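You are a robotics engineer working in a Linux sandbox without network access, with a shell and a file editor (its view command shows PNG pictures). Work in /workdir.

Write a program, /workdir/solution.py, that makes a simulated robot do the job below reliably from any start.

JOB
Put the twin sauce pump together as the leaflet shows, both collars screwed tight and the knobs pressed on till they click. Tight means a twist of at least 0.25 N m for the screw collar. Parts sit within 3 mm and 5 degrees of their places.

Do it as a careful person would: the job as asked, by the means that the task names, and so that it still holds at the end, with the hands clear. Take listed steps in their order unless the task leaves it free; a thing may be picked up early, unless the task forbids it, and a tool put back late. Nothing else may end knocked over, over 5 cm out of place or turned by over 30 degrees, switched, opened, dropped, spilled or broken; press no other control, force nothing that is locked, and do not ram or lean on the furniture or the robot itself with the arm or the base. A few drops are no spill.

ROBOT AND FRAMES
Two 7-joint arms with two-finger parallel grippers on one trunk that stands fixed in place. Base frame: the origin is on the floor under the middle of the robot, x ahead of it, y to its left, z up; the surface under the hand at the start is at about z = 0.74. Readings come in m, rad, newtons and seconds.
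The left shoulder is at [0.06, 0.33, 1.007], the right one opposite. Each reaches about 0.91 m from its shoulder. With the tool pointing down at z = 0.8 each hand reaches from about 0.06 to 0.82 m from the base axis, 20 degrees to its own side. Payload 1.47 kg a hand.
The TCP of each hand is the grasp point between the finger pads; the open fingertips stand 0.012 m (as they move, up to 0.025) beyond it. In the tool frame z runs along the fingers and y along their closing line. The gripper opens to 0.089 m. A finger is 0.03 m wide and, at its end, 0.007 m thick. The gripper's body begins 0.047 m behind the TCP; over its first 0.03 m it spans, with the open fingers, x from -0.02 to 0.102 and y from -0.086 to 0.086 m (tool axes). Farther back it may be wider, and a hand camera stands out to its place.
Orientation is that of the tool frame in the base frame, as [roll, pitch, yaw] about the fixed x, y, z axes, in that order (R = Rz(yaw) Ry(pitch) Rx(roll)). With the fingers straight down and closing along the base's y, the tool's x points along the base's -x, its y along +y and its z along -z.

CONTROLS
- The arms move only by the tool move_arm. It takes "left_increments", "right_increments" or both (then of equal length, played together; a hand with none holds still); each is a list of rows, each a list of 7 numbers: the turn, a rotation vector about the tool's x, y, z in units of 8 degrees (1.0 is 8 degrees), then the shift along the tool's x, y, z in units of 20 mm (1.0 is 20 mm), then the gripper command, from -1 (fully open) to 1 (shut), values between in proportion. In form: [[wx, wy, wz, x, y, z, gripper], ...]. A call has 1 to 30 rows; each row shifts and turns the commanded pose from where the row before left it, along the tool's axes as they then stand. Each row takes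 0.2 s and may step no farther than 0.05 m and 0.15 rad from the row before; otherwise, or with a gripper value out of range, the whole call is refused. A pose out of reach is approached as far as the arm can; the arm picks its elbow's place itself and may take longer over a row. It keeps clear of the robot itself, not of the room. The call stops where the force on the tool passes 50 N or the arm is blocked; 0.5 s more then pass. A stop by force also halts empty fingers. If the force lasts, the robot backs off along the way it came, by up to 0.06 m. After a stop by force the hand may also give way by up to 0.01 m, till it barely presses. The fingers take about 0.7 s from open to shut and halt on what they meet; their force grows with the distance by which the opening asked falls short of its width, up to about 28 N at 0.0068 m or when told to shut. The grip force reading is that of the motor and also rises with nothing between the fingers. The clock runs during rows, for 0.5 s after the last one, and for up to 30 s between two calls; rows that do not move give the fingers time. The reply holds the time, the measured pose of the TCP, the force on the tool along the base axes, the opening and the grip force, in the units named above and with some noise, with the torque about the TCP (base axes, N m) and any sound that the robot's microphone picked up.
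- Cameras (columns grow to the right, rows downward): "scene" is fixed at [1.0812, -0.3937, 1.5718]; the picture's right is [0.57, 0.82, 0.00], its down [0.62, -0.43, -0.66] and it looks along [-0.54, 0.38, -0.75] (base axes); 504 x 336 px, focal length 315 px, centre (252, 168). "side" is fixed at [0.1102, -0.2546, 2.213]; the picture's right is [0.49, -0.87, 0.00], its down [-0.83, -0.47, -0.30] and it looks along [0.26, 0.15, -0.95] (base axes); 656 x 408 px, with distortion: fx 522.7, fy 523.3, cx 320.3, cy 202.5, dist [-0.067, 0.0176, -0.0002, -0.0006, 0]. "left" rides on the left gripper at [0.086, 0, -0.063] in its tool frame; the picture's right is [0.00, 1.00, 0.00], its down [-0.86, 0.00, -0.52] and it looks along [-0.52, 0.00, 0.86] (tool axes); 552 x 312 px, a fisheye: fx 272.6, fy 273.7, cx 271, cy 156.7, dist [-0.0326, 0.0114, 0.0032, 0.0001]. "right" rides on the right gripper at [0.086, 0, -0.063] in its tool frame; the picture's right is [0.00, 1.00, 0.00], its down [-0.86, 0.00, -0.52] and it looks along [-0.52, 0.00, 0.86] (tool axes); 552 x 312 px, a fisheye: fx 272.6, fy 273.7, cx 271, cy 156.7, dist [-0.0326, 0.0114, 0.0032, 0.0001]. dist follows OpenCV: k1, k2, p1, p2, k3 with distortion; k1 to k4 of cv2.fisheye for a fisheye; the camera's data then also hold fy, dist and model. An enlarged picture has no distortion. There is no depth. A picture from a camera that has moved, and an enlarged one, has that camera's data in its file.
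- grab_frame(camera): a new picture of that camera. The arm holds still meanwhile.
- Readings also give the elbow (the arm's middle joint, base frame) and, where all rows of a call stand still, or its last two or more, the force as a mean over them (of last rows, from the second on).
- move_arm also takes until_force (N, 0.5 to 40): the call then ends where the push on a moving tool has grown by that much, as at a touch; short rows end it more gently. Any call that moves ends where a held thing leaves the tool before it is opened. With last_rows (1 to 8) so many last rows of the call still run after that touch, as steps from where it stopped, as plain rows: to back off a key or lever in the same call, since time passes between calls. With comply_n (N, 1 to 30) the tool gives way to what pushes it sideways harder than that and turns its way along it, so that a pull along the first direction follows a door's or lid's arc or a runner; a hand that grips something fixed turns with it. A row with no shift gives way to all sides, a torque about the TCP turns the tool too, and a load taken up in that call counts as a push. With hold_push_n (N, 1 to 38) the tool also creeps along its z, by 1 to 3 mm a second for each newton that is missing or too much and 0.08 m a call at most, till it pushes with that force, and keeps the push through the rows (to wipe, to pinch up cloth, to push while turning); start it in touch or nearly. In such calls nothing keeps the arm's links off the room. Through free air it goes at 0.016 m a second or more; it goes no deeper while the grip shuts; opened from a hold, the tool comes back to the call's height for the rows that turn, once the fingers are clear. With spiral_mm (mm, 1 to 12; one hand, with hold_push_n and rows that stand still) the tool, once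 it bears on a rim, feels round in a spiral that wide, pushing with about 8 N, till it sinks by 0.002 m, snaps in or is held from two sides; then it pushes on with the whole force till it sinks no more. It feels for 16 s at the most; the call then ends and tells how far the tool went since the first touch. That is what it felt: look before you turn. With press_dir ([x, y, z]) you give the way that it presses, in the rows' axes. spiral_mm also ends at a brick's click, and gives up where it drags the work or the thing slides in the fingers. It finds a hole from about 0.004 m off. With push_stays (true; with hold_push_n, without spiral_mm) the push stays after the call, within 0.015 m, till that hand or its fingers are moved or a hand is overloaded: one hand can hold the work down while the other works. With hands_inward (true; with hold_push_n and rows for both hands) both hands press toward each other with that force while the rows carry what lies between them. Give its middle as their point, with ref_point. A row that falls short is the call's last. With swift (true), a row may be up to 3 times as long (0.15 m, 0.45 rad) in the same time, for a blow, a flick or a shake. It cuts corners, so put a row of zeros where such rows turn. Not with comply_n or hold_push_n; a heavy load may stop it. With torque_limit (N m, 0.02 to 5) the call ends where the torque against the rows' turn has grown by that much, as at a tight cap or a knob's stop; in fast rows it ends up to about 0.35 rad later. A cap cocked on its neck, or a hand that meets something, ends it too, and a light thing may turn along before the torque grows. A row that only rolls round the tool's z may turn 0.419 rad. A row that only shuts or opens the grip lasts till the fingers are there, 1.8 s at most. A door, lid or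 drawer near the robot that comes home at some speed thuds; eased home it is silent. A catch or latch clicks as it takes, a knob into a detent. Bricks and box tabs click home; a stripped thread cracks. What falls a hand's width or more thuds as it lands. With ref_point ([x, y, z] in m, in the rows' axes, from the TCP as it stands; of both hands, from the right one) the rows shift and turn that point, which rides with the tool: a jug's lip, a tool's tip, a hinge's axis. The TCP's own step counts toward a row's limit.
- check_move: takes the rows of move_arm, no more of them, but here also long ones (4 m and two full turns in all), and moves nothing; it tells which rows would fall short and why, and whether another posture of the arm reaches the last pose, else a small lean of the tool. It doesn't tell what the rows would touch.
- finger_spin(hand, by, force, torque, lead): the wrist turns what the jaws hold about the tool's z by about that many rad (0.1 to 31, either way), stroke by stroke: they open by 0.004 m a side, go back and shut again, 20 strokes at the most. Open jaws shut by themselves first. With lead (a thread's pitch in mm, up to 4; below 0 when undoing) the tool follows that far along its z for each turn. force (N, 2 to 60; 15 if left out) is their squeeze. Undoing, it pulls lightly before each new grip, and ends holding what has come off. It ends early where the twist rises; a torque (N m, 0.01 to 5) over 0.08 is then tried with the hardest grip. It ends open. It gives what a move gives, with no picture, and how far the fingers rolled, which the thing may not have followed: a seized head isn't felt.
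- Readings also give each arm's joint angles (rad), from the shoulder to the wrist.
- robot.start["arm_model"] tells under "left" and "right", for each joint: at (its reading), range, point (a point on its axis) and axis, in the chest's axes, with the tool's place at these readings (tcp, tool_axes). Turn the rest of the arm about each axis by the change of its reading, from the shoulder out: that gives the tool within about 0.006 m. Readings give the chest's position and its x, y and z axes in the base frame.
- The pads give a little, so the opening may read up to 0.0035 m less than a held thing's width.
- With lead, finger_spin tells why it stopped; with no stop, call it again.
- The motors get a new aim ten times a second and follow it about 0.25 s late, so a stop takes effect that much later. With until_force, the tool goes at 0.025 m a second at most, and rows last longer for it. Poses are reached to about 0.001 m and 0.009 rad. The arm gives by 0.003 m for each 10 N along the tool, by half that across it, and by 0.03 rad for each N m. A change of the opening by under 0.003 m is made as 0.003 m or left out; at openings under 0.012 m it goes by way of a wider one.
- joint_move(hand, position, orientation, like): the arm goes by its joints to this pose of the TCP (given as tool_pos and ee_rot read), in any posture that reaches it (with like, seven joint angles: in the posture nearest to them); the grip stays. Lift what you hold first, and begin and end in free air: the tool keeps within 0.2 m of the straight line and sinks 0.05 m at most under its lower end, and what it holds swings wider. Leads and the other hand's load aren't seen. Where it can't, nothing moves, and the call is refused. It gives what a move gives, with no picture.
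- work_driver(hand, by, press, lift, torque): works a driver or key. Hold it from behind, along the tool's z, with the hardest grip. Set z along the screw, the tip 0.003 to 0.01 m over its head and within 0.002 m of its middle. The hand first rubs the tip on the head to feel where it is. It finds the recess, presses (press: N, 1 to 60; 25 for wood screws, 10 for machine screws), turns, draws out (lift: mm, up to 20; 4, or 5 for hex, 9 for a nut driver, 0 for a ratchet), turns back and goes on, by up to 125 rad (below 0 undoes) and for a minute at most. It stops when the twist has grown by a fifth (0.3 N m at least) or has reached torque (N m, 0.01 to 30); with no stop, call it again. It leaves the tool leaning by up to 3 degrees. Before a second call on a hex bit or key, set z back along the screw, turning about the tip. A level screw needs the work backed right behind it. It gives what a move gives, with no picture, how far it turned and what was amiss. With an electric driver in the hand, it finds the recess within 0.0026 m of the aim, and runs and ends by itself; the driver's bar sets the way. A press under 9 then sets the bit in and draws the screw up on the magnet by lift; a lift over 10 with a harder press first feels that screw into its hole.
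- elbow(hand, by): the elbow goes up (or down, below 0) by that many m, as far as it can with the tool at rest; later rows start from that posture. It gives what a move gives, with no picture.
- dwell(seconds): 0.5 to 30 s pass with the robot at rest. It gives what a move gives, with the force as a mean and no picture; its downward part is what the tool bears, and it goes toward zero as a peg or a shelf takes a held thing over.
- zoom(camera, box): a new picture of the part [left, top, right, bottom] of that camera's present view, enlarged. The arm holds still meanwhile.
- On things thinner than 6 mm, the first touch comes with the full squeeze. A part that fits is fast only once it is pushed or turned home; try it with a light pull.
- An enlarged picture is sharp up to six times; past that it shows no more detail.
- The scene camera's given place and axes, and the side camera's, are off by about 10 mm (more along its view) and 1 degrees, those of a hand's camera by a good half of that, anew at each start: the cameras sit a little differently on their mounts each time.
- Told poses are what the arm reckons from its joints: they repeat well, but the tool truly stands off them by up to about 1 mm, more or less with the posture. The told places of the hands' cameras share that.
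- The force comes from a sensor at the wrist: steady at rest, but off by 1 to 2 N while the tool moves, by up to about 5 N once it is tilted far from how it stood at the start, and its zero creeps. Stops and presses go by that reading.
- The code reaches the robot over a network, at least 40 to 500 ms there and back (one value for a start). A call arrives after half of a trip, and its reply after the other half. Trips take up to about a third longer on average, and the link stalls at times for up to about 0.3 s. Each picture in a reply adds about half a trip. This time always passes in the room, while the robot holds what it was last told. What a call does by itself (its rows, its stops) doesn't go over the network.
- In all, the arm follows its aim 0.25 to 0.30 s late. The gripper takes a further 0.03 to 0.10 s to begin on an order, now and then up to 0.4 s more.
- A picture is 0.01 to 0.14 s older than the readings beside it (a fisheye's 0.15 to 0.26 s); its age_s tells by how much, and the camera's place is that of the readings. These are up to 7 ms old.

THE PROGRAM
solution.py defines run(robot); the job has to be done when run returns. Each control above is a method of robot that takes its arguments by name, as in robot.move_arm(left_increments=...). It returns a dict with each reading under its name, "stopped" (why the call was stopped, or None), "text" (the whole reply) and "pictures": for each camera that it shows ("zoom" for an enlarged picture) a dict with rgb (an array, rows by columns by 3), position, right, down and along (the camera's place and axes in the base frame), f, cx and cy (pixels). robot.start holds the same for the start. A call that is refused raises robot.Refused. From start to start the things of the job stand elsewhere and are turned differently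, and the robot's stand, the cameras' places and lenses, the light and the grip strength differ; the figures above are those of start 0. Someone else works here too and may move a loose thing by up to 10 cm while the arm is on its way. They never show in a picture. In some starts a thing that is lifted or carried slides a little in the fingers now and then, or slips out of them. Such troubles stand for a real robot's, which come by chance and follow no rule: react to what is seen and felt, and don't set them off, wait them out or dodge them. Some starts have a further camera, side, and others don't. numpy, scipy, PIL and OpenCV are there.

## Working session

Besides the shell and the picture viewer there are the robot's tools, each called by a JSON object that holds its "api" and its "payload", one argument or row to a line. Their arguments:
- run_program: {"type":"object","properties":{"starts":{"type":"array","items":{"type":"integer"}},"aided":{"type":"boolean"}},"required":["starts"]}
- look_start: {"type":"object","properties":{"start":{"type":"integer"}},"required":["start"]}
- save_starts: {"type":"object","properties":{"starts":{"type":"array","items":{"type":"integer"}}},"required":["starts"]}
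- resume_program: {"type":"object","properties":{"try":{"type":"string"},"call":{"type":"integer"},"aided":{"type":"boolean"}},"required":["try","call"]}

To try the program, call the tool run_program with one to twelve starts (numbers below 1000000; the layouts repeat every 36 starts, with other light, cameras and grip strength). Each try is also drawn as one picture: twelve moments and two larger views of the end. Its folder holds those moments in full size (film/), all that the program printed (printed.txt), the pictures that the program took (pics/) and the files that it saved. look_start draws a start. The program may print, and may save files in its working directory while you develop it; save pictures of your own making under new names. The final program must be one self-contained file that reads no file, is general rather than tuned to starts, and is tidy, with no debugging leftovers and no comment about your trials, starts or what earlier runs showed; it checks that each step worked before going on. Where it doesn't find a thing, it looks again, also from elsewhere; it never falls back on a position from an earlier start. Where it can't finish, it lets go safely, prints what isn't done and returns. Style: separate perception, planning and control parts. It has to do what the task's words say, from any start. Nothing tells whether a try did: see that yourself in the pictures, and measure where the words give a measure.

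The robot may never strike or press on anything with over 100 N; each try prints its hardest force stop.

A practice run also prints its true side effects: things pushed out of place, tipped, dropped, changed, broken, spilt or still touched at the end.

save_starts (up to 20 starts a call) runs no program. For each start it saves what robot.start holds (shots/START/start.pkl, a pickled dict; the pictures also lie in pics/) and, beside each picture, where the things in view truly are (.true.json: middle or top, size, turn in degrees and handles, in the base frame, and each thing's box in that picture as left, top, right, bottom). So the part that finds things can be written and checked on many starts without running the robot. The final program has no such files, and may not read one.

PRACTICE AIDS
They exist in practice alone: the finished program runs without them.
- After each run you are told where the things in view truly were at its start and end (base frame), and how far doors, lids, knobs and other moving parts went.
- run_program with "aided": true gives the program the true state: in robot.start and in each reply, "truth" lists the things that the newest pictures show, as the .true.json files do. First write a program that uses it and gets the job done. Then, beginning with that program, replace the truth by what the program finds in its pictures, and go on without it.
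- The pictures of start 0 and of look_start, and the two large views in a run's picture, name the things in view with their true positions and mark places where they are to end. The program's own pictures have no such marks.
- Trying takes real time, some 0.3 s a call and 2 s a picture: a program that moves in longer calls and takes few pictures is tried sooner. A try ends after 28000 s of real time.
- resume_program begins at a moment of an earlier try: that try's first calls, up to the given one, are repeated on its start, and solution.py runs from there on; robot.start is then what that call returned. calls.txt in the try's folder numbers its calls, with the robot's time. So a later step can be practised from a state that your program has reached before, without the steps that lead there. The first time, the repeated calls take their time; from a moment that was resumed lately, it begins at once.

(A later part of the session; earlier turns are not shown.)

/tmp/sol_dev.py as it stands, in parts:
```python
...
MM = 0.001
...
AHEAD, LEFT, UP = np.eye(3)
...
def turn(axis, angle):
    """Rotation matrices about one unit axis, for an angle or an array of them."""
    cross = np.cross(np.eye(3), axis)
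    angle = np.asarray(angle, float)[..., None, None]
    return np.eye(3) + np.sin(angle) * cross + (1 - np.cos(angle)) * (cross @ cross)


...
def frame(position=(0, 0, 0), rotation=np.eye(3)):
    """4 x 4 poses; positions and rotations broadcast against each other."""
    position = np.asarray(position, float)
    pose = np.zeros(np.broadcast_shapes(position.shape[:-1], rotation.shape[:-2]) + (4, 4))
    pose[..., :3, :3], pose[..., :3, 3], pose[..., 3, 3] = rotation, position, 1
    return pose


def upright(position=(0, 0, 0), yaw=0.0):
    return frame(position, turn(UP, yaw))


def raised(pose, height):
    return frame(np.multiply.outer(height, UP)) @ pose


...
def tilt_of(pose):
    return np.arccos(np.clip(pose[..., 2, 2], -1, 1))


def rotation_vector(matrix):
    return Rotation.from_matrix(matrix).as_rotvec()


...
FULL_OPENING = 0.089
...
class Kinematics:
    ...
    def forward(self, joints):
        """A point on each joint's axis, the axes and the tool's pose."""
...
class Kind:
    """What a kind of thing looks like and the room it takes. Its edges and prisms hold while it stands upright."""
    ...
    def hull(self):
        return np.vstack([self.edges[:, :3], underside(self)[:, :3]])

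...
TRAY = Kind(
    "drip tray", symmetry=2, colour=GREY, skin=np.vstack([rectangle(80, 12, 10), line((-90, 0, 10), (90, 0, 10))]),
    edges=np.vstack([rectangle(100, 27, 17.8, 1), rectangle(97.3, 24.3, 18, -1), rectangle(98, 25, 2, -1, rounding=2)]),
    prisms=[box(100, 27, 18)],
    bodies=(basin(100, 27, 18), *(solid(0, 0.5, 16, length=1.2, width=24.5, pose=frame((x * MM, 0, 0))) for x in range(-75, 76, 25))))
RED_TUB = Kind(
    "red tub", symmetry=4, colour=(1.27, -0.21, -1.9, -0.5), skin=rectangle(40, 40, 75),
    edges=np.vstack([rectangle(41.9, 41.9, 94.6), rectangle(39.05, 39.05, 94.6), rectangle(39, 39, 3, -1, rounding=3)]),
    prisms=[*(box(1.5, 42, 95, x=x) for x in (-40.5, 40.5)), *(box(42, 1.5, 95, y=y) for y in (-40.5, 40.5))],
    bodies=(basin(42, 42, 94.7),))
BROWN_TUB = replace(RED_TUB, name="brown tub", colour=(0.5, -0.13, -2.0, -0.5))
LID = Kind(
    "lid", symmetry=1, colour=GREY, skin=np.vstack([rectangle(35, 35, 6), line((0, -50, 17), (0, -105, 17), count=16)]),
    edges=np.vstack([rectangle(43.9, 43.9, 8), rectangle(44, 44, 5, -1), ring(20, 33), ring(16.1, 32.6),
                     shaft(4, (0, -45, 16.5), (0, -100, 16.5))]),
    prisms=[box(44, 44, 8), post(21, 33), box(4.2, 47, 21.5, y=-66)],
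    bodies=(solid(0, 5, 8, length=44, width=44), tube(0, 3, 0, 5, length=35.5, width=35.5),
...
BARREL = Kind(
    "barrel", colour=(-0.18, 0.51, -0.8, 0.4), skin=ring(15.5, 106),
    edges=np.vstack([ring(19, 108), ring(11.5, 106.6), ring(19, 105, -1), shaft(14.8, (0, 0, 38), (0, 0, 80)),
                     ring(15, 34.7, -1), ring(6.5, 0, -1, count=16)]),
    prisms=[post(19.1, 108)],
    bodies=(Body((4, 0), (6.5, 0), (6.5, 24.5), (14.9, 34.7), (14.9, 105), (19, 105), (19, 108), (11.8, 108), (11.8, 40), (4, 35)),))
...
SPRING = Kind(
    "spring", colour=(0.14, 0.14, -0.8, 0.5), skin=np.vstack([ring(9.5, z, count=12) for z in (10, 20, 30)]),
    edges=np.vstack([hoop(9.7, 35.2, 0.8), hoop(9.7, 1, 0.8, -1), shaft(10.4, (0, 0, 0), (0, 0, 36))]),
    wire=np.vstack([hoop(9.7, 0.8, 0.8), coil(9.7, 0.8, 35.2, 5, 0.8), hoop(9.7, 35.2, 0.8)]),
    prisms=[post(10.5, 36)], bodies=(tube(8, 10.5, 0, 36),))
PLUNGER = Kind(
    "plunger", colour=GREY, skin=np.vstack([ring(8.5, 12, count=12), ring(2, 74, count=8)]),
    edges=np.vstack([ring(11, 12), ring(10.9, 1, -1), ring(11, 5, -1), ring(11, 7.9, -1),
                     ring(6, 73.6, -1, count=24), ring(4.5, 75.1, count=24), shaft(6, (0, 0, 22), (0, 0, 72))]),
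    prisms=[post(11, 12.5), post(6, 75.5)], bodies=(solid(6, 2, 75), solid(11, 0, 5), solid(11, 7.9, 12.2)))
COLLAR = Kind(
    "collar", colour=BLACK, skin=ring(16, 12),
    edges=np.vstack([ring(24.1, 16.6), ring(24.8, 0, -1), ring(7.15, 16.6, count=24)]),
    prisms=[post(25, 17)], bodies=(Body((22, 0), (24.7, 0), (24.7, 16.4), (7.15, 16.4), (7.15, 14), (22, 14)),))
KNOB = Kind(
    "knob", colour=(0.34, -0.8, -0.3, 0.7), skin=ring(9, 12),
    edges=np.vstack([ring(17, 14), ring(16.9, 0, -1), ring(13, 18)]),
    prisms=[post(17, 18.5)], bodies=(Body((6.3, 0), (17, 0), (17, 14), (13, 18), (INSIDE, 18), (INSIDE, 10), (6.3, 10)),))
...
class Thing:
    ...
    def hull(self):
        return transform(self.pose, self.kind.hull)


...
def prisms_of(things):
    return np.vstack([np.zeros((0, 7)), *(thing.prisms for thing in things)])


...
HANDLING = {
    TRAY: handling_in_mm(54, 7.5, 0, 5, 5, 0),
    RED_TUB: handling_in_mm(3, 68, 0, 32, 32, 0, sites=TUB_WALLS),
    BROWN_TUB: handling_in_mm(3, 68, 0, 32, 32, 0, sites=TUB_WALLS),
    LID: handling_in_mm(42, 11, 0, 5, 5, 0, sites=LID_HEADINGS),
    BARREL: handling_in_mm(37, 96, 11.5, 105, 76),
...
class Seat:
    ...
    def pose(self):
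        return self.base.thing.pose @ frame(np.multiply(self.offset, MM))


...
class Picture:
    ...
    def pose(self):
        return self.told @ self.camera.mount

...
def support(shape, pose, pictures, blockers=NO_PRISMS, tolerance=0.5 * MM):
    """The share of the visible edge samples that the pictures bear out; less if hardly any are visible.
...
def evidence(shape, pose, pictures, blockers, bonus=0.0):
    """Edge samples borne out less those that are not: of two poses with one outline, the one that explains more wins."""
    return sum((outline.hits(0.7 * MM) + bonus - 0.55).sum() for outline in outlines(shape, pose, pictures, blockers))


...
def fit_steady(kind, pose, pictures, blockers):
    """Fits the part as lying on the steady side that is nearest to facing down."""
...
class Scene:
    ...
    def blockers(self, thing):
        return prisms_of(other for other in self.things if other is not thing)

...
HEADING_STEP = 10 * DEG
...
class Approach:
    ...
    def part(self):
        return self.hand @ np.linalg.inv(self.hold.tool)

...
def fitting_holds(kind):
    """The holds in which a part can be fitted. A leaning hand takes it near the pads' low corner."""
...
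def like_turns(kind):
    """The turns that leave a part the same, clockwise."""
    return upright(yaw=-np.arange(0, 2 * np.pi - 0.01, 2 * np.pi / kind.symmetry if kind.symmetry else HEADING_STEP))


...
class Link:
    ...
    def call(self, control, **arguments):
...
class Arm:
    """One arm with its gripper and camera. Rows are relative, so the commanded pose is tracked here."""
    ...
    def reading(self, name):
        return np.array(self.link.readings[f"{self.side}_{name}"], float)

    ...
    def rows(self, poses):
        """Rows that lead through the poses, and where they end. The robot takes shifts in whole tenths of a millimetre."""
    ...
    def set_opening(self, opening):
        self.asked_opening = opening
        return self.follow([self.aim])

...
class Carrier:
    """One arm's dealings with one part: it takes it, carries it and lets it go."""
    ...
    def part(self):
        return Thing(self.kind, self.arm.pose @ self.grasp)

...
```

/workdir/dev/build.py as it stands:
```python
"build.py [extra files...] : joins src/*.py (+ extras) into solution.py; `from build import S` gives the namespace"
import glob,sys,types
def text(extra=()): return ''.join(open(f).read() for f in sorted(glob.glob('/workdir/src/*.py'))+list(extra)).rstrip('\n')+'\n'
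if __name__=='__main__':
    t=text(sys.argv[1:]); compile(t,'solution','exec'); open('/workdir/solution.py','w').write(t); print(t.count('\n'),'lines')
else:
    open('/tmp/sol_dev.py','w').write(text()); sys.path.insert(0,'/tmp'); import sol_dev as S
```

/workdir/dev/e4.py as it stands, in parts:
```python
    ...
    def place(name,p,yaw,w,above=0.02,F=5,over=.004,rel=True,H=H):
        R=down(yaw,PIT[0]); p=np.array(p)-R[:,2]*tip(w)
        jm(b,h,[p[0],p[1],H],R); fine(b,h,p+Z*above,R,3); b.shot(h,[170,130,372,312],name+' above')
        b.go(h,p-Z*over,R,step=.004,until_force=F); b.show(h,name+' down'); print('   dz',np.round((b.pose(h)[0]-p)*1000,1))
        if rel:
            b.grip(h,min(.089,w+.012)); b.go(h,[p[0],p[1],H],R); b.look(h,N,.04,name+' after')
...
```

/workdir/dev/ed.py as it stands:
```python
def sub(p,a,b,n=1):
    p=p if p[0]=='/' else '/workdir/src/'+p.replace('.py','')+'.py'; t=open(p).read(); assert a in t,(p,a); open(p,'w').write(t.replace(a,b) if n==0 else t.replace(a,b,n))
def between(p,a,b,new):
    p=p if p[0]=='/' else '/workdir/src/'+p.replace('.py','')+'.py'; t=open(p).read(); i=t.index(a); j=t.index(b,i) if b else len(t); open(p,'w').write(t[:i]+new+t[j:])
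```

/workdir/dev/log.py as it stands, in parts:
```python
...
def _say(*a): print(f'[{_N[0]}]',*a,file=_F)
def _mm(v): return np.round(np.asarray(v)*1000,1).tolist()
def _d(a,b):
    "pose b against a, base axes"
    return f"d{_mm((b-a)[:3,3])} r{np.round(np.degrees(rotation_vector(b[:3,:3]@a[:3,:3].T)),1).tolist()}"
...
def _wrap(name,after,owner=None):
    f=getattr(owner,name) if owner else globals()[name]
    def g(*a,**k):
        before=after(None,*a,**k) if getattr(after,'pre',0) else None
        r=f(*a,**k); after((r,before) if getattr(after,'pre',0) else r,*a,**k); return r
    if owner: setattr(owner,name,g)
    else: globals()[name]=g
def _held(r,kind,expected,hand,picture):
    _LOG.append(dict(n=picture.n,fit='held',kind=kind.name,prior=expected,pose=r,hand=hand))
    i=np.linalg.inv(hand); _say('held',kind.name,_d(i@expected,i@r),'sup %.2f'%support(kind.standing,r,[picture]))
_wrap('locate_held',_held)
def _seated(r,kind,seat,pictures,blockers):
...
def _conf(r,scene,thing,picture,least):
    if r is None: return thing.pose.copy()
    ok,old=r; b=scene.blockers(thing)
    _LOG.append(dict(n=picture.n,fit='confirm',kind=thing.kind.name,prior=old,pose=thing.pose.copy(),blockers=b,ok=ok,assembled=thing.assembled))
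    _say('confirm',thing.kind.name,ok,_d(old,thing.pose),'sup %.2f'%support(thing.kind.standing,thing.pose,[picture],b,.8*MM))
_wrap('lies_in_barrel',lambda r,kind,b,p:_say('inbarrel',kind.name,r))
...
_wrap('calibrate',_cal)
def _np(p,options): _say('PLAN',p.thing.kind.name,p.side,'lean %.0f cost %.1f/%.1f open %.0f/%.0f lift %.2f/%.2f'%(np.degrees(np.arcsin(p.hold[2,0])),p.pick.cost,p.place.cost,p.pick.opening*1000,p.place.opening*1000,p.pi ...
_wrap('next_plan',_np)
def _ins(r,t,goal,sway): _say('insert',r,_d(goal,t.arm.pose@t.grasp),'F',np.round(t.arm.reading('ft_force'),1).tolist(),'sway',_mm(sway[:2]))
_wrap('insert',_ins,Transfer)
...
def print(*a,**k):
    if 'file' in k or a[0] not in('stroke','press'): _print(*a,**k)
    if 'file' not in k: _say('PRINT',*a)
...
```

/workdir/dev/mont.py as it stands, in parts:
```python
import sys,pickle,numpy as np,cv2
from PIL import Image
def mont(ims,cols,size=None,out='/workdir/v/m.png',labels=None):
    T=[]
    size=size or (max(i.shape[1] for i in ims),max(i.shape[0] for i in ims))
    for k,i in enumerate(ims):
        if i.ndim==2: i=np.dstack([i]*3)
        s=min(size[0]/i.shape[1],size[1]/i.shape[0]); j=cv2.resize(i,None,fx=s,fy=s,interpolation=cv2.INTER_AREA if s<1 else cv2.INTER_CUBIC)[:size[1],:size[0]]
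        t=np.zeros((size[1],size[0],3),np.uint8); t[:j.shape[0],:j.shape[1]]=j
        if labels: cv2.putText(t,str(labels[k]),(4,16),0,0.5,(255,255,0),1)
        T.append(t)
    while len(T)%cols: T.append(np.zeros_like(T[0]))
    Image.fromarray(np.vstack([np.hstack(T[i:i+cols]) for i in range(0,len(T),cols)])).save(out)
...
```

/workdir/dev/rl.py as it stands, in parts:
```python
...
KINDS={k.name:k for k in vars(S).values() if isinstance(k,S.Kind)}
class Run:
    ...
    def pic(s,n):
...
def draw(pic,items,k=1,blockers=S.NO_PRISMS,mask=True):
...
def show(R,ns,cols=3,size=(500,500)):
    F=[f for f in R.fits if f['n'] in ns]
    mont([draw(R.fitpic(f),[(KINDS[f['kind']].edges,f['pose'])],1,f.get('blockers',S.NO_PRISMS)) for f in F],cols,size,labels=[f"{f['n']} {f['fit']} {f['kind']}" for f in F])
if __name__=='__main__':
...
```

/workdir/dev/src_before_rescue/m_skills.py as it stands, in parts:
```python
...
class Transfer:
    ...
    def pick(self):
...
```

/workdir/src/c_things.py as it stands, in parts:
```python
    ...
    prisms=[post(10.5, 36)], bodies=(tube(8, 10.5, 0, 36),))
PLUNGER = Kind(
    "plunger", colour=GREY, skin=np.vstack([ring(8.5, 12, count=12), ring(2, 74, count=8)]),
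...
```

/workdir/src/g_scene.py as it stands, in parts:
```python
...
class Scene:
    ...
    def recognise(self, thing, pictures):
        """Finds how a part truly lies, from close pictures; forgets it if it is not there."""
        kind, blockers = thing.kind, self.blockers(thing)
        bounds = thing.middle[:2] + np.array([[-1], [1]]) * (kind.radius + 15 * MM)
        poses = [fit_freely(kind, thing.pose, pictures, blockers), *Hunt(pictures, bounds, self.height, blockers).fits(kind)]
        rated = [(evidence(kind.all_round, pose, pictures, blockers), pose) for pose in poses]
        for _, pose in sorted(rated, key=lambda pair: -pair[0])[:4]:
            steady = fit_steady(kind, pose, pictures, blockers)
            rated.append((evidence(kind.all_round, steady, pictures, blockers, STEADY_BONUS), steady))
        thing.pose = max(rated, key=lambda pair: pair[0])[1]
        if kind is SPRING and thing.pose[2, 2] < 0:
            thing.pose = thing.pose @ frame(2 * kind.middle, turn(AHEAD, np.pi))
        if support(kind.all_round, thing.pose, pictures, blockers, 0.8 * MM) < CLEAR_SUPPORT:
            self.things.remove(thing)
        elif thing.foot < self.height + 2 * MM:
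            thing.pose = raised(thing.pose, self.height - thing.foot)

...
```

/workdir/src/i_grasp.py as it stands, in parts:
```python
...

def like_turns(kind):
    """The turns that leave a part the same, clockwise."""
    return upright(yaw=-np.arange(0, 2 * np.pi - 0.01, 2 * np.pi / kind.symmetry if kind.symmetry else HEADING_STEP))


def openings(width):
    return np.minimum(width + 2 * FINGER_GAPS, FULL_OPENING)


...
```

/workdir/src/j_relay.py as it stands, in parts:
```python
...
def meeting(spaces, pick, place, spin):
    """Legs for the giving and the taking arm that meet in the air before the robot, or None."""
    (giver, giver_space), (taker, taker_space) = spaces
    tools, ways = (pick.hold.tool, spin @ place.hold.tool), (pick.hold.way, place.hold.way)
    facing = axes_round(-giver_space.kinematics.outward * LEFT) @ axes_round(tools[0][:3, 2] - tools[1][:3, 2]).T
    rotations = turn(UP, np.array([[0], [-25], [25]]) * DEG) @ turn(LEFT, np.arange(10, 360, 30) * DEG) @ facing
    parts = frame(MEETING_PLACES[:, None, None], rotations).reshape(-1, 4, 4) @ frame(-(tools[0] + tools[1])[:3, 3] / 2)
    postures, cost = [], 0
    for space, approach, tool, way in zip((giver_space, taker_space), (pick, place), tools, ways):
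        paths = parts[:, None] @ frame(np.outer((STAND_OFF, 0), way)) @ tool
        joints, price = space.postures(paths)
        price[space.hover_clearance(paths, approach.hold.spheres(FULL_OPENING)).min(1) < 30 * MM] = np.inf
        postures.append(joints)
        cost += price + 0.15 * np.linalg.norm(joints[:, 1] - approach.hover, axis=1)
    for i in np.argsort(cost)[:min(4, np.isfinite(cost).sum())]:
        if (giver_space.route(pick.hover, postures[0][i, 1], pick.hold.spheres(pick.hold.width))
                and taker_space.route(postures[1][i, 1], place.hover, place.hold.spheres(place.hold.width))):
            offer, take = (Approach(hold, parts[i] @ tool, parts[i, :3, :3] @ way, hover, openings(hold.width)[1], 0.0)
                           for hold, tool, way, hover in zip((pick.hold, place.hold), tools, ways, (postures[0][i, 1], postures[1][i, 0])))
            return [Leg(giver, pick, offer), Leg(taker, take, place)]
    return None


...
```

View /workdir/v/m.png

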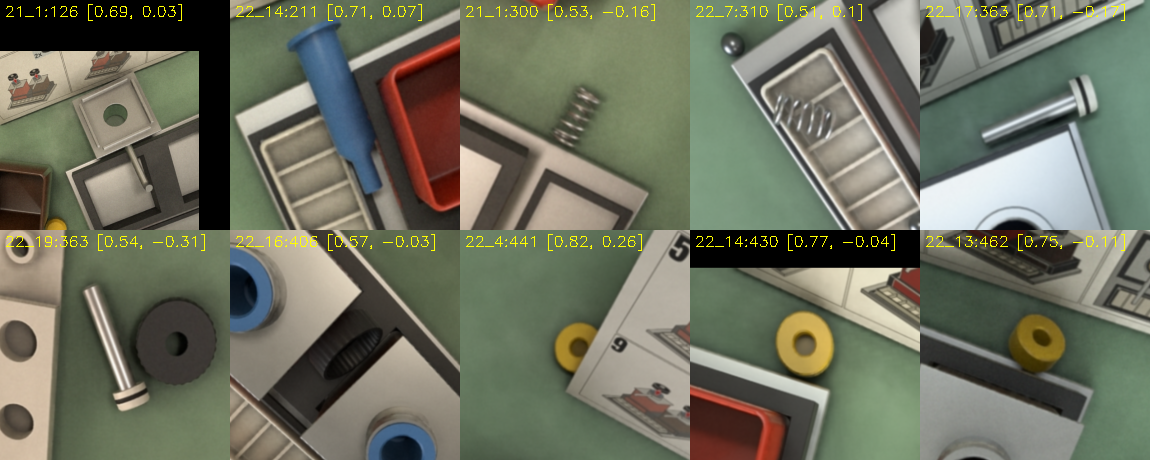

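```bash
cd /workdir/dev; export OMP_NUM_THREADS=1 OPENBLAS_NUM_THREADS=1; python3 - <<'EOF'
from ed import *
between('i_grasp','def like_turns','def openings','''def like_turns(kind):
    """The turns that leave a part the same, clockwise."""
    turns = upright(yaw=-np.arange(0, 2 * np.pi - 0.01, 2 * np.pi / kind.symmetry if kind.symmetry else HEADING_STEP))
    return np.vstack([turns, turns @ SPRING_END_FOR_END]) if kind is SPRING else turns


''')
sub('c_things','PLUNGER = Kind(','SPRING_END_FOR_END = frame((0, 0, 36 * MM), turn(AHEAD, np.pi))\nPLUNGER = Kind(')
sub('g_scene','thing.pose @ frame(2 * kind.middle, turn(AHEAD, np.pi))','thing.pose @ SPRING_END_FOR_END')
sub('j_relay','(pick.hold.way, place.hold.way)','(pick.hold.way, spin[:3, :3] @ place.hold.way)')
L='/workdir/dev/log.py'
between(L,'def _held(',"_wrap('locate_held'",'''def _held(r,shape,expected,pads,picture):
    kind=[k for k in HANDLING if shape in(k.standing,k.all_round)][0]
    _LOG.append(dict(n=picture.n,fit='held',kind=kind.name,prior=expected,pose=r,pads=pads,round=shape is kind.all_round))
    i=np.linalg.inv(pads); _say('held',kind.name,_d(i@expected,i@r),'sup %.2f'%support(shape,r,[picture]))
''')
sub(L,"support(thing.kind.standing,thing.pose,[picture],b,.8*MM)","support(thing.shape,thing.pose,[picture],b,.8*MM)")
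sub(L,"ok=ok,assembled=thing.assembled)","ok=ok,assembled=thing.assembled,round=not thing.stands)")
between(L,'def _np(','def _ins','''def _np(p,spaces,things,seats):
    _LOG.append(dict(n=_N[0],planned=[(t.kind.name,t.pose.copy()) for t in things],seats=[s.pose for s in seats],known=[(t.kind.name,t.pose.copy(),t.assembled) for t in _CELL[0].scene.things],table=_CELL[0].scene.table,height=_CELL[0].scene.height))
    if p is None: return _say('PLAN none',things[0].kind.name)
    _say('PLAN',p.thing.kind.name,*['%s w%.0f lean %.0f cost %.1f/%.1f open %.0f/%.0f lift %.2f/%.2f'%(l.side,l.pick.hold.width*1000,np.degrees(np.arccos(np.clip(-l.pick.hand[2,2],-1,1))),l.pick.cost,l.place.cost,l.pick.opening*1000,l.place.opening*1000,l.pick.lift,l.place.lift) for l in p.legs],'clock',_CELL[0].link.readings['clock'])
_wrap('make_plan',_np)
def _ts(t): return f"{_mm(t.middle-(0,0,.74))} t{np.degrees(tilt_of(t.pose)):.0f} foot{(t.foot-.74)*1000:.0f}"
def _rec(r,scene,thing,pictures):
    if r is None: return thing.pose.copy()
    b=scene.blockers(thing); k=thing.kind
    _LOG.append(dict(n=_N[0],fit='recognise',kind=k.name,prior=r[1],pose=thing.pose.copy(),blockers=b,pics=[p.n for p in pictures],round=True,height=scene.height,ok=thing in scene.things))
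    T=[np.linalg.norm(t['centre']-thing.hull.min(0)/2-thing.hull.max(0)/2) for t in _CELL[0].link.readings.get('truth') or [] if k.name in t['name']]
    _say('recognise',k.name,thing in scene.things,len(pictures),_ts(thing),'from t%.0f'%np.degrees(tilt_of(r[1])),'sup %.2f ev %.0f err %.0f'%(support(k.all_round,thing.pose,pictures,b,.8*MM),evidence(k.all_round,thing.pose,pictures,b),min(T,default=9)*1000))
_rec.pre=1; _wrap('recognise',_rec,Scene)
def _gl(r,scene,kind,pictures):
    b=prisms_of(scene.things); _LOG.append(dict(n=_N[0],glimpses=kind.name,poses=[t.pose.copy() for t in r],pics=[p.n for p in pictures],blockers=b,table=scene.table,height=scene.height))
    _say('glimpses',kind.name,*[_ts(t)+' sup %.2f;'%support(kind.all_round,t.pose,pictures,b,.8*MM) for t in r[:3]],'truth',[_mm(np.subtract(t['centre'],(0,0,.74))) for t in _CELL[0].link.readings.get('truth') or [] if kind.name in t['name']])
_wrap('glimpses',_gl,Scene)
_wrap('take_over',lambda r,c,g:_say('taken over F',c.arm.reading('ft_force').round(1).tolist(),g.arm.reading('ft_force').round(1).tolist(),_mm(c.arm.opening)),Carrier)
''')
sub(L,"t.arm.pose@t.grasp","t.fitter.part.pose")
sub('/workdir/dev/rl.py',"KINDS[f['kind']].edges,f['pose']","KINDS[f['kind']].all_round if f.get('round') else KINDS[f['kind']].edges,f['pose']")
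EOF
cat > inject.py <<'EOF'


# ---- dev: lets go of chosen parts on purpose, to practise the recovery
_K=int(_os.getcwd().split('start')[-1]); _RNG=np.random.default_rng(_K); _DO=[None]
_SETS=[{TRAY:1,RED_TUB:1,BROWN_TUB:1,LID:2},{BARREL:2,SPRING:2,PLUNGER:1},{PLUNGER:2,COLLAR:2,KNOB:2},{LID:2,SPRING:2,KNOB:2}]
_LEFT=dict(_SETS[_K%4])
_grip=Carrier.grip
def _g(self):
    _grip(self)
    if _LEFT.get(self.kind,0)>0 and self.pick.lift and self.hold in fitting_holds(self.kind) and abs(self.pick.part[2,3]-.74)<.025 and (not self.cell.scene.__dict__.get('dropped') or _RNG.random()<0):
        _LEFT[self.kind]-=1; _DO[0]=(self,'lift' if _RNG.random()<.5 else 'carry'); self.cell.scene.dropped=True
    else: self.cell.scene.dropped=False
Carrier.grip=_g
def _open_in(c,poses):
    arm=c.arm; rows,aim=arm.rows(poses); g=1-2*(c.hold.width+.012)/FULL_OPENING
    for r in rows[-2:]: r[6]=g
    arm.link.call('move_arm',**{arm.side+'_increments':rows}); arm.aim=arm.pose; arm.set_opening(0); _say('DROP',c.kind.name,_DO[0][1],_mm(c.part.middle-(0,0,.74))); _DO[0]=None
    return {'stopped':'test drop'}
_move=Arm.move
def _m(self,target,step=.02,**k):
    if _DO[0] and _DO[0][1]=='lift':
        n=int(_RNG.uniform(.4,1)*_DO[0][0].pick.lift/.012)+2
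        return _open_in(_DO[0][0],raised(self.aim,.012*np.arange(1,n+1)))
    return _move(self,target,step,**k)
Arm.move=_m
_swing=Arm.swing
def _s(self,joints):
    if not(_DO[0] and _DO[0][1]=='carry'): return _swing(self,joints)
    J=np.linspace(self.joints,joints,400); P=self.kinematics.forward(J)[2]; i=int(_RNG.uniform(0,.6)*399)
    s=np.r_[0,np.cumsum(np.maximum(np.linalg.norm(np.diff(P[:,:3,3],axis=0),axis=1)/.03,np.linalg.norm(rotation_vector(P[1:,:3,:3]@P[:-1,:3,:3].transpose(0,2,1)),axis=1)/.11))]
    idx=np.minimum(np.searchsorted(s,s[i]+np.arange(-4,2)),399)
    if idx[0]>0: _swing(self,J[idx[0]])
    return _open_in(_DO[0][0],P[idx[1:]])
Arm.swing=_s
EOF
python3 build.py log.py inject.py; python3 p1.py "spring"; cat dv.sh
```

```text
2465 lines
spring 3/7s 21_1:300 t90 R0.8 | 21_11:337 t1z110 D0.0 | 22_2:340 t1z96 D0.1 | 22_7:310 t71z22 R0.8 | 22_7:333 t58z43 D0.4 | 22_14:307 t90 R1.5 | 22_13:312 t0z135 D0.1 | 22_19:315 t90 R1.5
#!/bin/bash
# dv.sh RUN_START [grep pattern] : compact dev log
cut -c1-190 /workdir/runs/${1/_/_start}/dev.txt | sed 's/, /,/g; s/move_arm //; s/ ([a-z]* hand)//; s/\.0\([],]\)/\1/g; s/-0\([],]\)/0\1/g' | grep -E "${2:-.}"
```

{"api": "run_program", "payload": {
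  "starts": [4,5,2,7],
  "aided": true
}}

```text
start 4: the program ran to its end; ended at 302 s after 117 calls; force stops 0; side effects: none; picture: runs/024_start4/film.png
truly, at the start (base frame, m): pump stand middle [0.645, 0.019, 0.762], turned 88.0 degrees; drip tray middle [0.472, -0.022, 0.749], turned -98.0 degrees; red tub middle [0.622, -0.204, 0.787], turned 145.0 degrees; spout lid middle [0.549, 0.444, 0.756], turned 164.0 degrees; pump barrel middle [0.405, 0.434, 0.794], turned -74.0 degrees; valve ball middle [0.435, 0.211, 0.768], turned -90.0 degrees; spring middle [0.67, 0.329, 0.758], turned 2.0 degrees; plunger middle [0.467, 0.13, 0.777], turned -123.0 degrees; brown tub middle [0.692, 0.24, 0.787], turned 21.0 degrees; spout lid middle [0.637, -0.322, 0.756], turned -90.0 degrees; pump barrel middle [0.374, -0.303, 0.794], turned -37.0 degrees; valve ball middle [0.435, -0.165, 0.768], turned -90.0 degrees; spring middle [0.526, -0.211, 0.758], turned -155.0 degrees; plunger middle [0.421, -0.41, 0.777], turned -97.0 degrees; screw collar middle [0.547, 0.208, 0.748], turned 121.0 degrees; push knob middle [0.865, 0.306, 0.749], turned 13.0 degrees
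truly, at the end (base frame, m): pump stand middle [0.645, 0.019, 0.762], turned 88.0 degrees; drip tray middle [0.51, -0.005, 0.749], turned -91.0 degrees; red tub middle [0.622, -0.204, 0.787], turned 145.0 degrees; spout lid middle [0.549, 0.444, 0.756], turned 164.0 degrees; pump barrel middle [0.405, 0.434, 0.794], turned -74.0 degrees; valve ball middle [0.435, 0.211, 0.768], turned -90.0 degrees; spring middle [0.67, 0.329, 0.758], turned 2.0 degrees; plunger middle [0.467, 0.13, 0.777], turned -123.0 degrees; brown tub middle [0.692, 0.24, 0.787], turned 21.0 degrees; spout lid middle [0.637, -0.322, 0.756], turned -90.0 degrees; pump barrel middle [0.374, -0.303, 0.794], turned -37.0 degrees; valve ball middle [0.435, -0.165, 0.768], turned -90.0 degrees; spring middle [0.526, -0.211, 0.758], turned -155.0 degrees; plunger middle [0.421, -0.41, 0.777], turned -97.0 degrees; screw collar middle [0.547, 0.208, 0.748], turned 121.0 degrees; push knob middle [0.865, 0.306, 0.749], turned 13.0 degrees
Trouble: a free move was stopped: test drop
Giving up: there is no way to bring the drip tray to its place
Not done, still to be fitted: drip tray, red tub, brown tub, lid, lid, barrel, barrel, ball, ball, spring, spring, plunger, plunger, collar, collar, knob, knob

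start 5: the program ran to its end; ended at 492 s after 260 calls; force stops 0; side effects: none; picture: runs/024_start5/film.png
truly, at the start (base frame, m): pump stand middle [0.627, -0.078, 0.762], turned -95.0 degrees; drip tray middle [0.441, -0.092, 0.749], turned -90.0 degrees; red tub middle [0.616, -0.333, 0.787], turned 107.0 degrees; spout lid middle [0.682, 0.303, 0.756], turned 90.0 degrees; pump barrel middle [0.467, 0.384, 0.794], turned 8.0 degrees; valve ball middle [0.435, 0.129, 0.768], turned -84.0 degrees; spring middle [0.707, 0.122, 0.758], turned -40.0 degrees; plunger middle [0.719, 0.204, 0.777], turned -69.0 degrees; brown tub middle [0.576, 0.152, 0.787], turned -158.0 degrees; spout lid middle [0.666, -0.511, 0.756], turned 177.0 degrees; pump barrel middle [0.527, -0.449, 0.794], turned -94.0 degrees; valve ball middle [0.409, -0.268, 0.768], turned -84.0 degrees; spring middle [0.379, -0.217, 0.758], turned 72.0 degrees; plunger middle [0.777, -0.396, 0.777], turned 22.0 degrees; screw collar middle [0.545, 0.388, 0.748], turned 5.0 degrees; push knob middle [0.518, 0.276, 0.749], turned -18.0 degrees
truly, at the end (base frame, m): pump stand middle [0.627, -0.078, 0.762], turned -95.0 degrees; drip tray middle [0.564, -0.073, 0.761], turned 85.0 degrees; red tub middle [0.675, -0.022, 0.799], turned -5.0 degrees; spout lid middle [0.642, -0.019, 0.857], turned -95.0 degrees; pump barrel middle [0.466, 0.383, 0.794], turned 12.0 degrees; valve ball middle [0.435, 0.129, 0.768], turned -84.0 degrees; spring middle [0.707, 0.122, 0.758], turned -40.0 degrees; plunger middle [0.719, 0.204, 0.777], turned -69.0 degrees; brown tub middle [0.665, -0.142, 0.799], turned 175.0 degrees; spout lid middle [0.633, -0.139, 0.857], turned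 -95.0 degrees; pump barrel middle [0.666, -0.141, 0.823], turned -37.0 degrees; valve ball middle [0.409, -0.268, 0.768], turned -84.0 degrees; spring middle [0.379, -0.217, 0.758], turned 72.0 degrees; plunger middle [0.777, -0.396, 0.777], turned 22.0 degrees; screw collar middle [0.545, 0.388, 0.748], turned 5.0 degrees; push knob middle [0.518, 0.276, 0.749], turned -18.0 degrees
Trouble: a free move was stopped: test drop
Trouble: a free move was stopped: test drop
Giving up: there is no free route for the arm
Not done, still to be fitted: barrel, ball, ball, spring, spring, plunger, plunger, collar, collar, knob, knob

start 2: the program ran to its end; ended at 1550 s after 783 calls; force stops 0; side effects: none; picture: runs/024_start2/film.png
truly, at the start (base frame, m): pump stand middle [0.613, -0.005, 0.762], turned -89.0 degrees; drip tray middle [0.435, -0.029, 0.749], turned -77.0 degrees; red tub middle [0.708, -0.25, 0.787], turned -123.0 degrees; spout lid middle [0.622, 0.384, 0.756], turned 0.0 degrees; pump barrel middle [0.503, 0.275, 0.794], turned 23.0 degrees; valve ball middle [0.435, 0.161, 0.768], turned -90.0 degrees; spring middle [0.388, 0.151, 0.758], turned -5.0 degrees; plunger middle [0.511, 0.394, 0.777], turned -103.0 degrees; brown tub middle [0.7, 0.219, 0.787], turned -76.0 degrees; spout lid middle [0.69, -0.411, 0.756], turned -160.0 degrees; pump barrel middle [0.603, -0.216, 0.794], turned 49.0 degrees; valve ball middle [0.4, -0.23, 0.768], turned -88.0 degrees; spring middle [0.473, -0.428, 0.758], turned -36.0 degrees; plunger middle [0.461, -0.335, 0.777], turned 180.0 degrees; screw collar middle [0.517, 0.199, 0.748], turned 42.0 degrees; push knob middle [0.44, 0.392, 0.749], turned -94.0 degrees
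truly, at the end (base frame, m): pump stand middle [0.613, -0.005, 0.762], turned -89.0 degrees; drip tray middle [0.55, -0.006, 0.761], turned 91.0 degrees; red tub middle [0.654, 0.056, 0.799], turned -90.0 degrees; spout lid middle [0.621, 0.057, 0.857], turned -91.0 degrees; pump barrel middle [0.654, 0.056, 0.823], turned -97.0 degrees; valve ball middle [0.658, -0.063, 0.812], turned 82.0 degrees; spring middle [0.655, 0.056, 0.839], turned -55.0 degrees; plunger middle [0.657, -0.063, 0.894], turned 137.0 degrees; brown tub middle [0.658, -0.063, 0.799], turned -180.0 degrees; spout lid middle [0.625, -0.064, 0.857], turned -89.0 degrees; pump barrel middle [0.658, -0.063, 0.823], turned -34.0 degrees; valve ball middle [0.654, 0.055, 0.812], turned -92.0 degrees; spring middle [0.657, -0.063, 0.839], turned -79.0 degrees; plunger middle [0.653, 0.056, 0.894], turned -22.0 degrees; screw collar middle [0.657, -0.064, 0.871], turned 67.0 degrees; push knob middle [0.653, 0.056, 0.932], turned -158.0 degrees
Trouble: a free move was stopped: test drop
Trouble: a free move was stopped: test drop
Trouble: a free move was stopped: test drop
Trouble: a free move was stopped: test drop
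Trouble: a free move was stopped: test drop
Trouble: a free move was stopped: test drop
The pump is put together.

start 7: the program ran to its end; ended at 1914 s after 785 calls; force stops 0; side effects: none; picture: runs/024_start7/film.png
truly, at the start (base frame, m): pump stand middle [0.579, 0.027, 0.762], turned -91.0 degrees; drip tray middle [0.399, 0.053, 0.749], turned -99.0 degrees; red tub middle [0.671, -0.175, 0.787], turned -157.0 degrees; spout lid middle [0.524, 0.438, 0.756], turned -121.0 degrees; pump barrel middle [0.391, 0.454, 0.794], turned 73.0 degrees; valve ball middle [0.379, 0.202, 0.768], turned -90.0 degrees; spring middle [0.453, 0.256, 0.758], turned -6.0 degrees; plunger middle [0.556, 0.329, 0.777], turned -109.0 degrees; brown tub middle [0.729, 0.296, 0.787], turned -9.0 degrees; spout lid middle [0.699, -0.401, 0.756], turned 85.0 degrees; pump barrel middle [0.466, -0.172, 0.794], turned -64.0 degrees; valve ball middle [0.402, -0.123, 0.768], turned -92.0 degrees; spring middle [0.326, -0.075, 0.758], turned 5.0 degrees; plunger middle [0.341, -0.338, 0.777], turned -66.0 degrees; screw collar middle [0.52, 0.221, 0.748], turned 72.0 degrees; push knob middle [0.665, 0.428, 0.749], turned 44.0 degrees
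truly, at the end (base frame, m): pump stand middle [0.579, 0.027, 0.762], turned -91.0 degrees; drip tray middle [0.515, 0.014, 0.764], turned -91.0 degrees; red tub middle [0.622, 0.087, 0.799], turned 178.0 degrees; spout lid middle [0.59, 0.089, 0.857], turned -92.0 degrees; pump barrel middle [0.62, -0.033, 0.823], turned -57.0 degrees; valve ball middle [0.623, 0.086, 0.812], turned 88.0 degrees; spring middle [0.622, 0.087, 0.839], turned -48.0 degrees; plunger middle [0.622, 0.087, 0.894], turned -171.0 degrees; brown tub middle [0.621, -0.033, 0.799], turned -2.0 degrees; spout lid middle [0.587, -0.033, 0.857], turned -92.0 degrees; pump barrel middle [0.622, 0.087, 0.823], turned -159.0 degrees; valve ball middle [0.619, -0.034, 0.812], turned -92.0 degrees; spring middle [0.62, -0.035, 0.839], turned 52.0 degrees; plunger middle [0.619, -0.034, 0.894], turned -116.0 degrees; screw collar middle [0.623, 0.087, 0.871], turned 9.0 degrees; push knob middle [0.622, 0.087, 0.932], turned -24.0 degrees
Trouble: the drip tray is not where it was
Trouble: a free move was stopped: test drop
Trouble: a free move was stopped: test drop
Trouble: a free move was stopped: test drop
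Trouble: a free move was stopped: test drop
Trouble: a free move was stopped: test drop
Trouble: a free move was stopped: test drop
The pump is put together.
```

```bash
cd /workdir/dev; ./dv.sh 024_7 | sed -n 4,16p; echo; ./dv.sh 024_7 "TRUTH|DROP|recog|glimp|taken|PLAN.*lean.*lean|END" | cut -c1-170; echo; ./dv.sh 024_2 "DROP|recog|glimp|taken|PLAN.*lean.*lean|END"| cut -c1-170; echo;  ./dv.sh 024_4 | tail -9|cut -c1-150; echo; ./dv.sh 024_5 | tail -6|cut -c1-170
```

```text
[76] PLAN drip tray right w54 lean 0 cost 0.0/0.7 open 72/63 lift 0.14/0.14 clock 169.1
[79] confirm stand True d[-0.2,0.1,0] r[0,0,0] sup 0.91
[82]   TRUTH new drip tray [374,70,749] -100.0 [200,54,18]
[83] confirm drip tray False d[0,0,0] r[0,0,0] sup 0.03
[83] PRINT Trouble: the drip tray is not where it was
[97] update leaflet[749,5] red tub[670,-175] brown tub[729,296] rack[378,202] rack[401,-123] lid[552,421] lid[666,-398] barrel[465,-172] barrel[391,455] collar[520,221] collar[490,
[109] recognise drip tray True 4 [377.7,94.8,8.5] t180 foot-0 from t0 sup 0.37 ev -112 err 25
[109] PLAN drip tray left w54 lean 0 cost 0.0/0.0 open 72/63 lift 0.14/0.00 right w54 lean 85 cost 0.0/0.7 open 63/63 lift 0.00/0.14 clock 270.2
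[113] confirm stand True d[0.1,0.1,0] r[0,0,0] sup 0.93
[118] confirm drip tray True d[0.5,-0.3,-0.5] r[0,0,-0.1] sup 0.31
[126] held drip tray d[2.8,-0.4,4.1] r[0.1,1.9,0.4] sup 0.48
[131] taken over F [-2.1,0,0.6] [-0.5,2.3,2.8] 54.0
[137] held drip tray d[-7.6,0,5.4] r[0,0.5,0.2] sup 0.58

[82]   TRUTH new drip tray [374,70,749] -100.0 [200,54,18]
[109] recognise drip tray True 4 [377.7,94.8,8.5] t180 foot-0 from t0 sup 0.37 ev -112 err 25
[109] PLAN drip tray left w54 lean 0 cost 0.0/0.0 open 72/63 lift 0.14/0.00 right w54 lean 85 cost 0.0/0.7 open 63/63 lift 0.00/0.14 clock 270.2
[131] taken over F [-2.1,0,0.6] [-0.5,2.3,2.8] 54.0
[198]   TRUTH new spout lid [577,285,756] -105.0 [88,154,33]
[199] DROP lid carry [624,224.3,155.4]
[224] recognise lid True 4 [608.3,276.9,6] t0 foot-0 from t0 sup 0.64 ev 97 err 9
[256]   TRUTH new spout lid [704,-402,756] 87.0 [88,154,33]
[257] DROP lid lift [666.1,-397.7,102.4]
[285] recognise lid True 4 [670.9,-400,6] t0 foot-0 from t0 sup 0.61 ev 71 err 2
[406] DROP spring carry [347,-64.5,140.9]
[431] recognise spring True 4 [325.8,-74.9,17.5] t0 foot-0 from t0 sup 0.76 ev 283 err 1
[468]   TRUTH new spring [409,-41,760] -58.0 [22,21,36]
[469]   TRUTH new spring [407,-44,758] -58.0 [22,21,36]
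[469] DROP spring carry [431.6,-35,174.6]
[494] recognise spring True 4 [406.1,-43.4,17.5] t0 foot-0 from t0 sup 0.75 ev 273 err 1
[665] DROP knob lift [663.9,-288.6,57.1]
[693] recognise knob True 4 [662.4,-289.5,8.5] t0 foot-0 from t0 sup 0.99 ev 51 err 718
[732] DROP knob lift [665.7,428.4,56.3]
[758] recognise knob True 4 [663.5,428.6,8.5] t0 foot-0 from t0 sup 0.98 ev 53 err 1
[785] END wall 1890 cpu 332 clock 1914.0

[327] DROP plunger lift [459.6,-334.6,122.6]
[342] glimpses plunger [461.6,-394.8,10.2] t93 foot1 sup 0.56; [546.7,-128.8,23.3] t86 foot10 sup 0.45; truth [[511,394,37],[462,-394,9]]
[354] recognise plunger True 4 [461.2,-394.6,8.9] t94 foot0 from t93 sup 0.68 ev 54 err 3
[354] PLAN plunger right w22 lean 4 cost 0.7/0.0 open 31/31 lift 0.11/0.00 left w12 lean 41 cost 0.0/0.0 open 20/30 lift 0.00/0.07 clock 647.6
[375] taken over F [-0.1,-0.3,1.1] [-0.3,-1.7,-0.7] 12.1
[400] DROP plunger carry [537.8,360.9,160.3]
[414] glimpses plunger [489.9,463.9,8.9] t95 foot-0 sup 0.64; [440.7,209.7,55.6] t9 foot16 sup 0.38; [441.9,259.3,54.3] t12 foot14 sup 0.31; truth [[490,464,9],[654,55,1
[428] recognise plunger True 4 [489.9,464.4,8.9] t94 foot0 from t95 sup 0.70 ev 52 err 4
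[428] PLAN plunger left w22 lean 11 cost 0.2/0.0 open 40/31 lift 0.11/0.00 right w12 lean 52 cost 0.0/0.0 open 20/30 lift 0.00/0.07 clock 808.3
[449] taken over F [0.5,-2.1,0.1] [-1.3,-0.1,-0.3] 11.7
[486] DROP collar carry [577.3,130.6,165.3]
[499] glimpses collar [575.7,125.9,19.6] t155 foot2 sup 0.76; [366.1,145.2,21.3] t55 foot-4 sup 0.35; truth [[576,127,18]]
[511] recognise collar True 4 [575.8,126.4,19.8] t156 foot2 from t155 sup 0.80 ev 106 err 2
[511] PLAN collar left w50 lean 24 cost 0.2/0.0 open 68/59 lift 0.11/0.00 right w50 lean 89 cost 0.0/0.0 open 59/68 lift 0.00/0.11 clock 974.4
[532] taken over F [1.9,-4.3,-1.5] [-1.9,0.2,3.3] 49.5
[580] DROP collar lift [478.6,-231.4,45.8]
[606] recognise collar True 4 [479.8,-234.1,8.4] t0 foot0 from t0 sup 0.81 ev 72 err 275
[664] DROP knob lift [548.6,-317.1,69.4]
[692] recognise knob True 4 [553.9,-316.6,9.2] t0 foot0 from t0 sup 1.00 ev 54 err 718
[731] DROP knob lift [440.1,391.9,57.9]
[756] recognise knob True 4 [441.2,392,9.2] t0 foot0 from t0 sup 1.00 ev 52 err 0
[783] END wall 1659 cpu 274 clock 1549.7

[90]   TRUTH new drip tray [510,-5,749] -91.0 [200,54,18]
[91] DROP drip tray carry [561.9,10.6,185.8]
[91] PRINT Trouble: a free move was stopped: test drop
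[104] update leaflet[793,45] red tub[622,-204] brown tub[691,240] rack[435,-165] rack[434,211] lid[540,412] lid[671,-322] barrel[375,-303] barrel[404,
[116] recognise drip tray True 4 [510,-4.1,8.8] t180 foot-0 from t0 sup 0.54 ev -7 err 1
[116] PLAN none drip tray
[116] PRINT Giving up: there is no way to bring the drip tray to its place
[117] PRINT Not done,still to be fitted: drip tray,red tub,brown tub,lid,lid,barrel,barrel,ball,ball,spring,spring,plunger,plunger,collar,collar,knob,
[117] END wall 411 cpu 141 clock 301.9

[254]   TRUTH new pump barrel [464,381,794] 12.0 [38,36,108]
[255] DROP barrel lift [466.5,383.7,127.1]
[255] PRINT Trouble: a free move was stopped: test drop
[260] PRINT Giving up: there is no free route for the arm
[260] PRINT Not done,still to be fitted: barrel,ball,ball,spring,spring,plunger,plunger,collar,collar,knob,knob
[260] END wall 558 cpu 112 clock 492.1
```

```bash
cd /workdir/dev; export OMP_NUM_THREADS=1 OPENBLAS_NUM_THREADS=1; cat > r1.py <<'EOF'
"r1.py RUN:n ... : recognise overlays (prior, result)"
from rl import *
import sys
ims=[]
for x in sys.argv[1:]:
    name,n=x.split(':'); R=Run(name.replace('_','_start')); f=[f for f in R.fits if f['n']==int(n) and f['fit']=='recognise'][0]; k=KINDS[f['kind']]; P=[R.pic(m) for m in f['pics']]
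    for pose in(f['prior'],S.fit_steady(k,f['prior'],P,f['blockers']),f['pose']): print(x,np.round(pose[:3,3]*1000,1),'sup %.2f ev %.0f standing %.2f'%(S.support(k.all_round,pose,P,f['blockers'],.0008),S.evidence(k.all_round,pose,P,f['blockers']),S.support(k.standing,pose,P,f['blockers'],.0008)))
    ims+=[draw(P[1],[(k.all_round,f[key])],1,f['blockers']) for key in('prior','pose')]
mont(ims,len(ims) if len(ims)<5 else 4,(400,400))
EOF
python3 r1.py 024_7:109 024_4:116; ./dv.sh 024_7 | sed -n 17,20p
```

```text
024_7:109 [374.1  70.2 739.5] sup 0.59 ev 55 standing 0.91
024_7:109 [374.3  70.1 739. ] sup 0.60 ev 67 standing 0.92
024_7:109 [377.7  94.8 757.5] sup 0.37 ev -112 standing 0.26
024_4:116 [510.3  -4.1 739.8] sup 0.66 ev 125 standing 0.96
024_4:116 [510.3  -4.  739.2] sup 0.66 ev 129 standing 0.92
024_4:116 [510.   -4.1 757.8] sup 0.54 ev -7 standing 0.50
[140]    right STOP row 11: touch [] ([515.4,36.5,791.3],[0.4,-0.2,0.6],[0.16,-0.01,-0.02],54.0)
[140] insert True d[0.5,0.1,1.4] r[0.4,-0.2,-0.1] F [0.4,-0.2,0.6] sway [0,0]
[143] seated drip tray 1 d[0.2,-0.8,0.3] r[-0.6,0,-0.2] sup 0.63
[144] PLAN red tub right w3 lean 10 cost 0.0/0.0 open 21/21 lift 0.14/0.14 clock 382.4
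```

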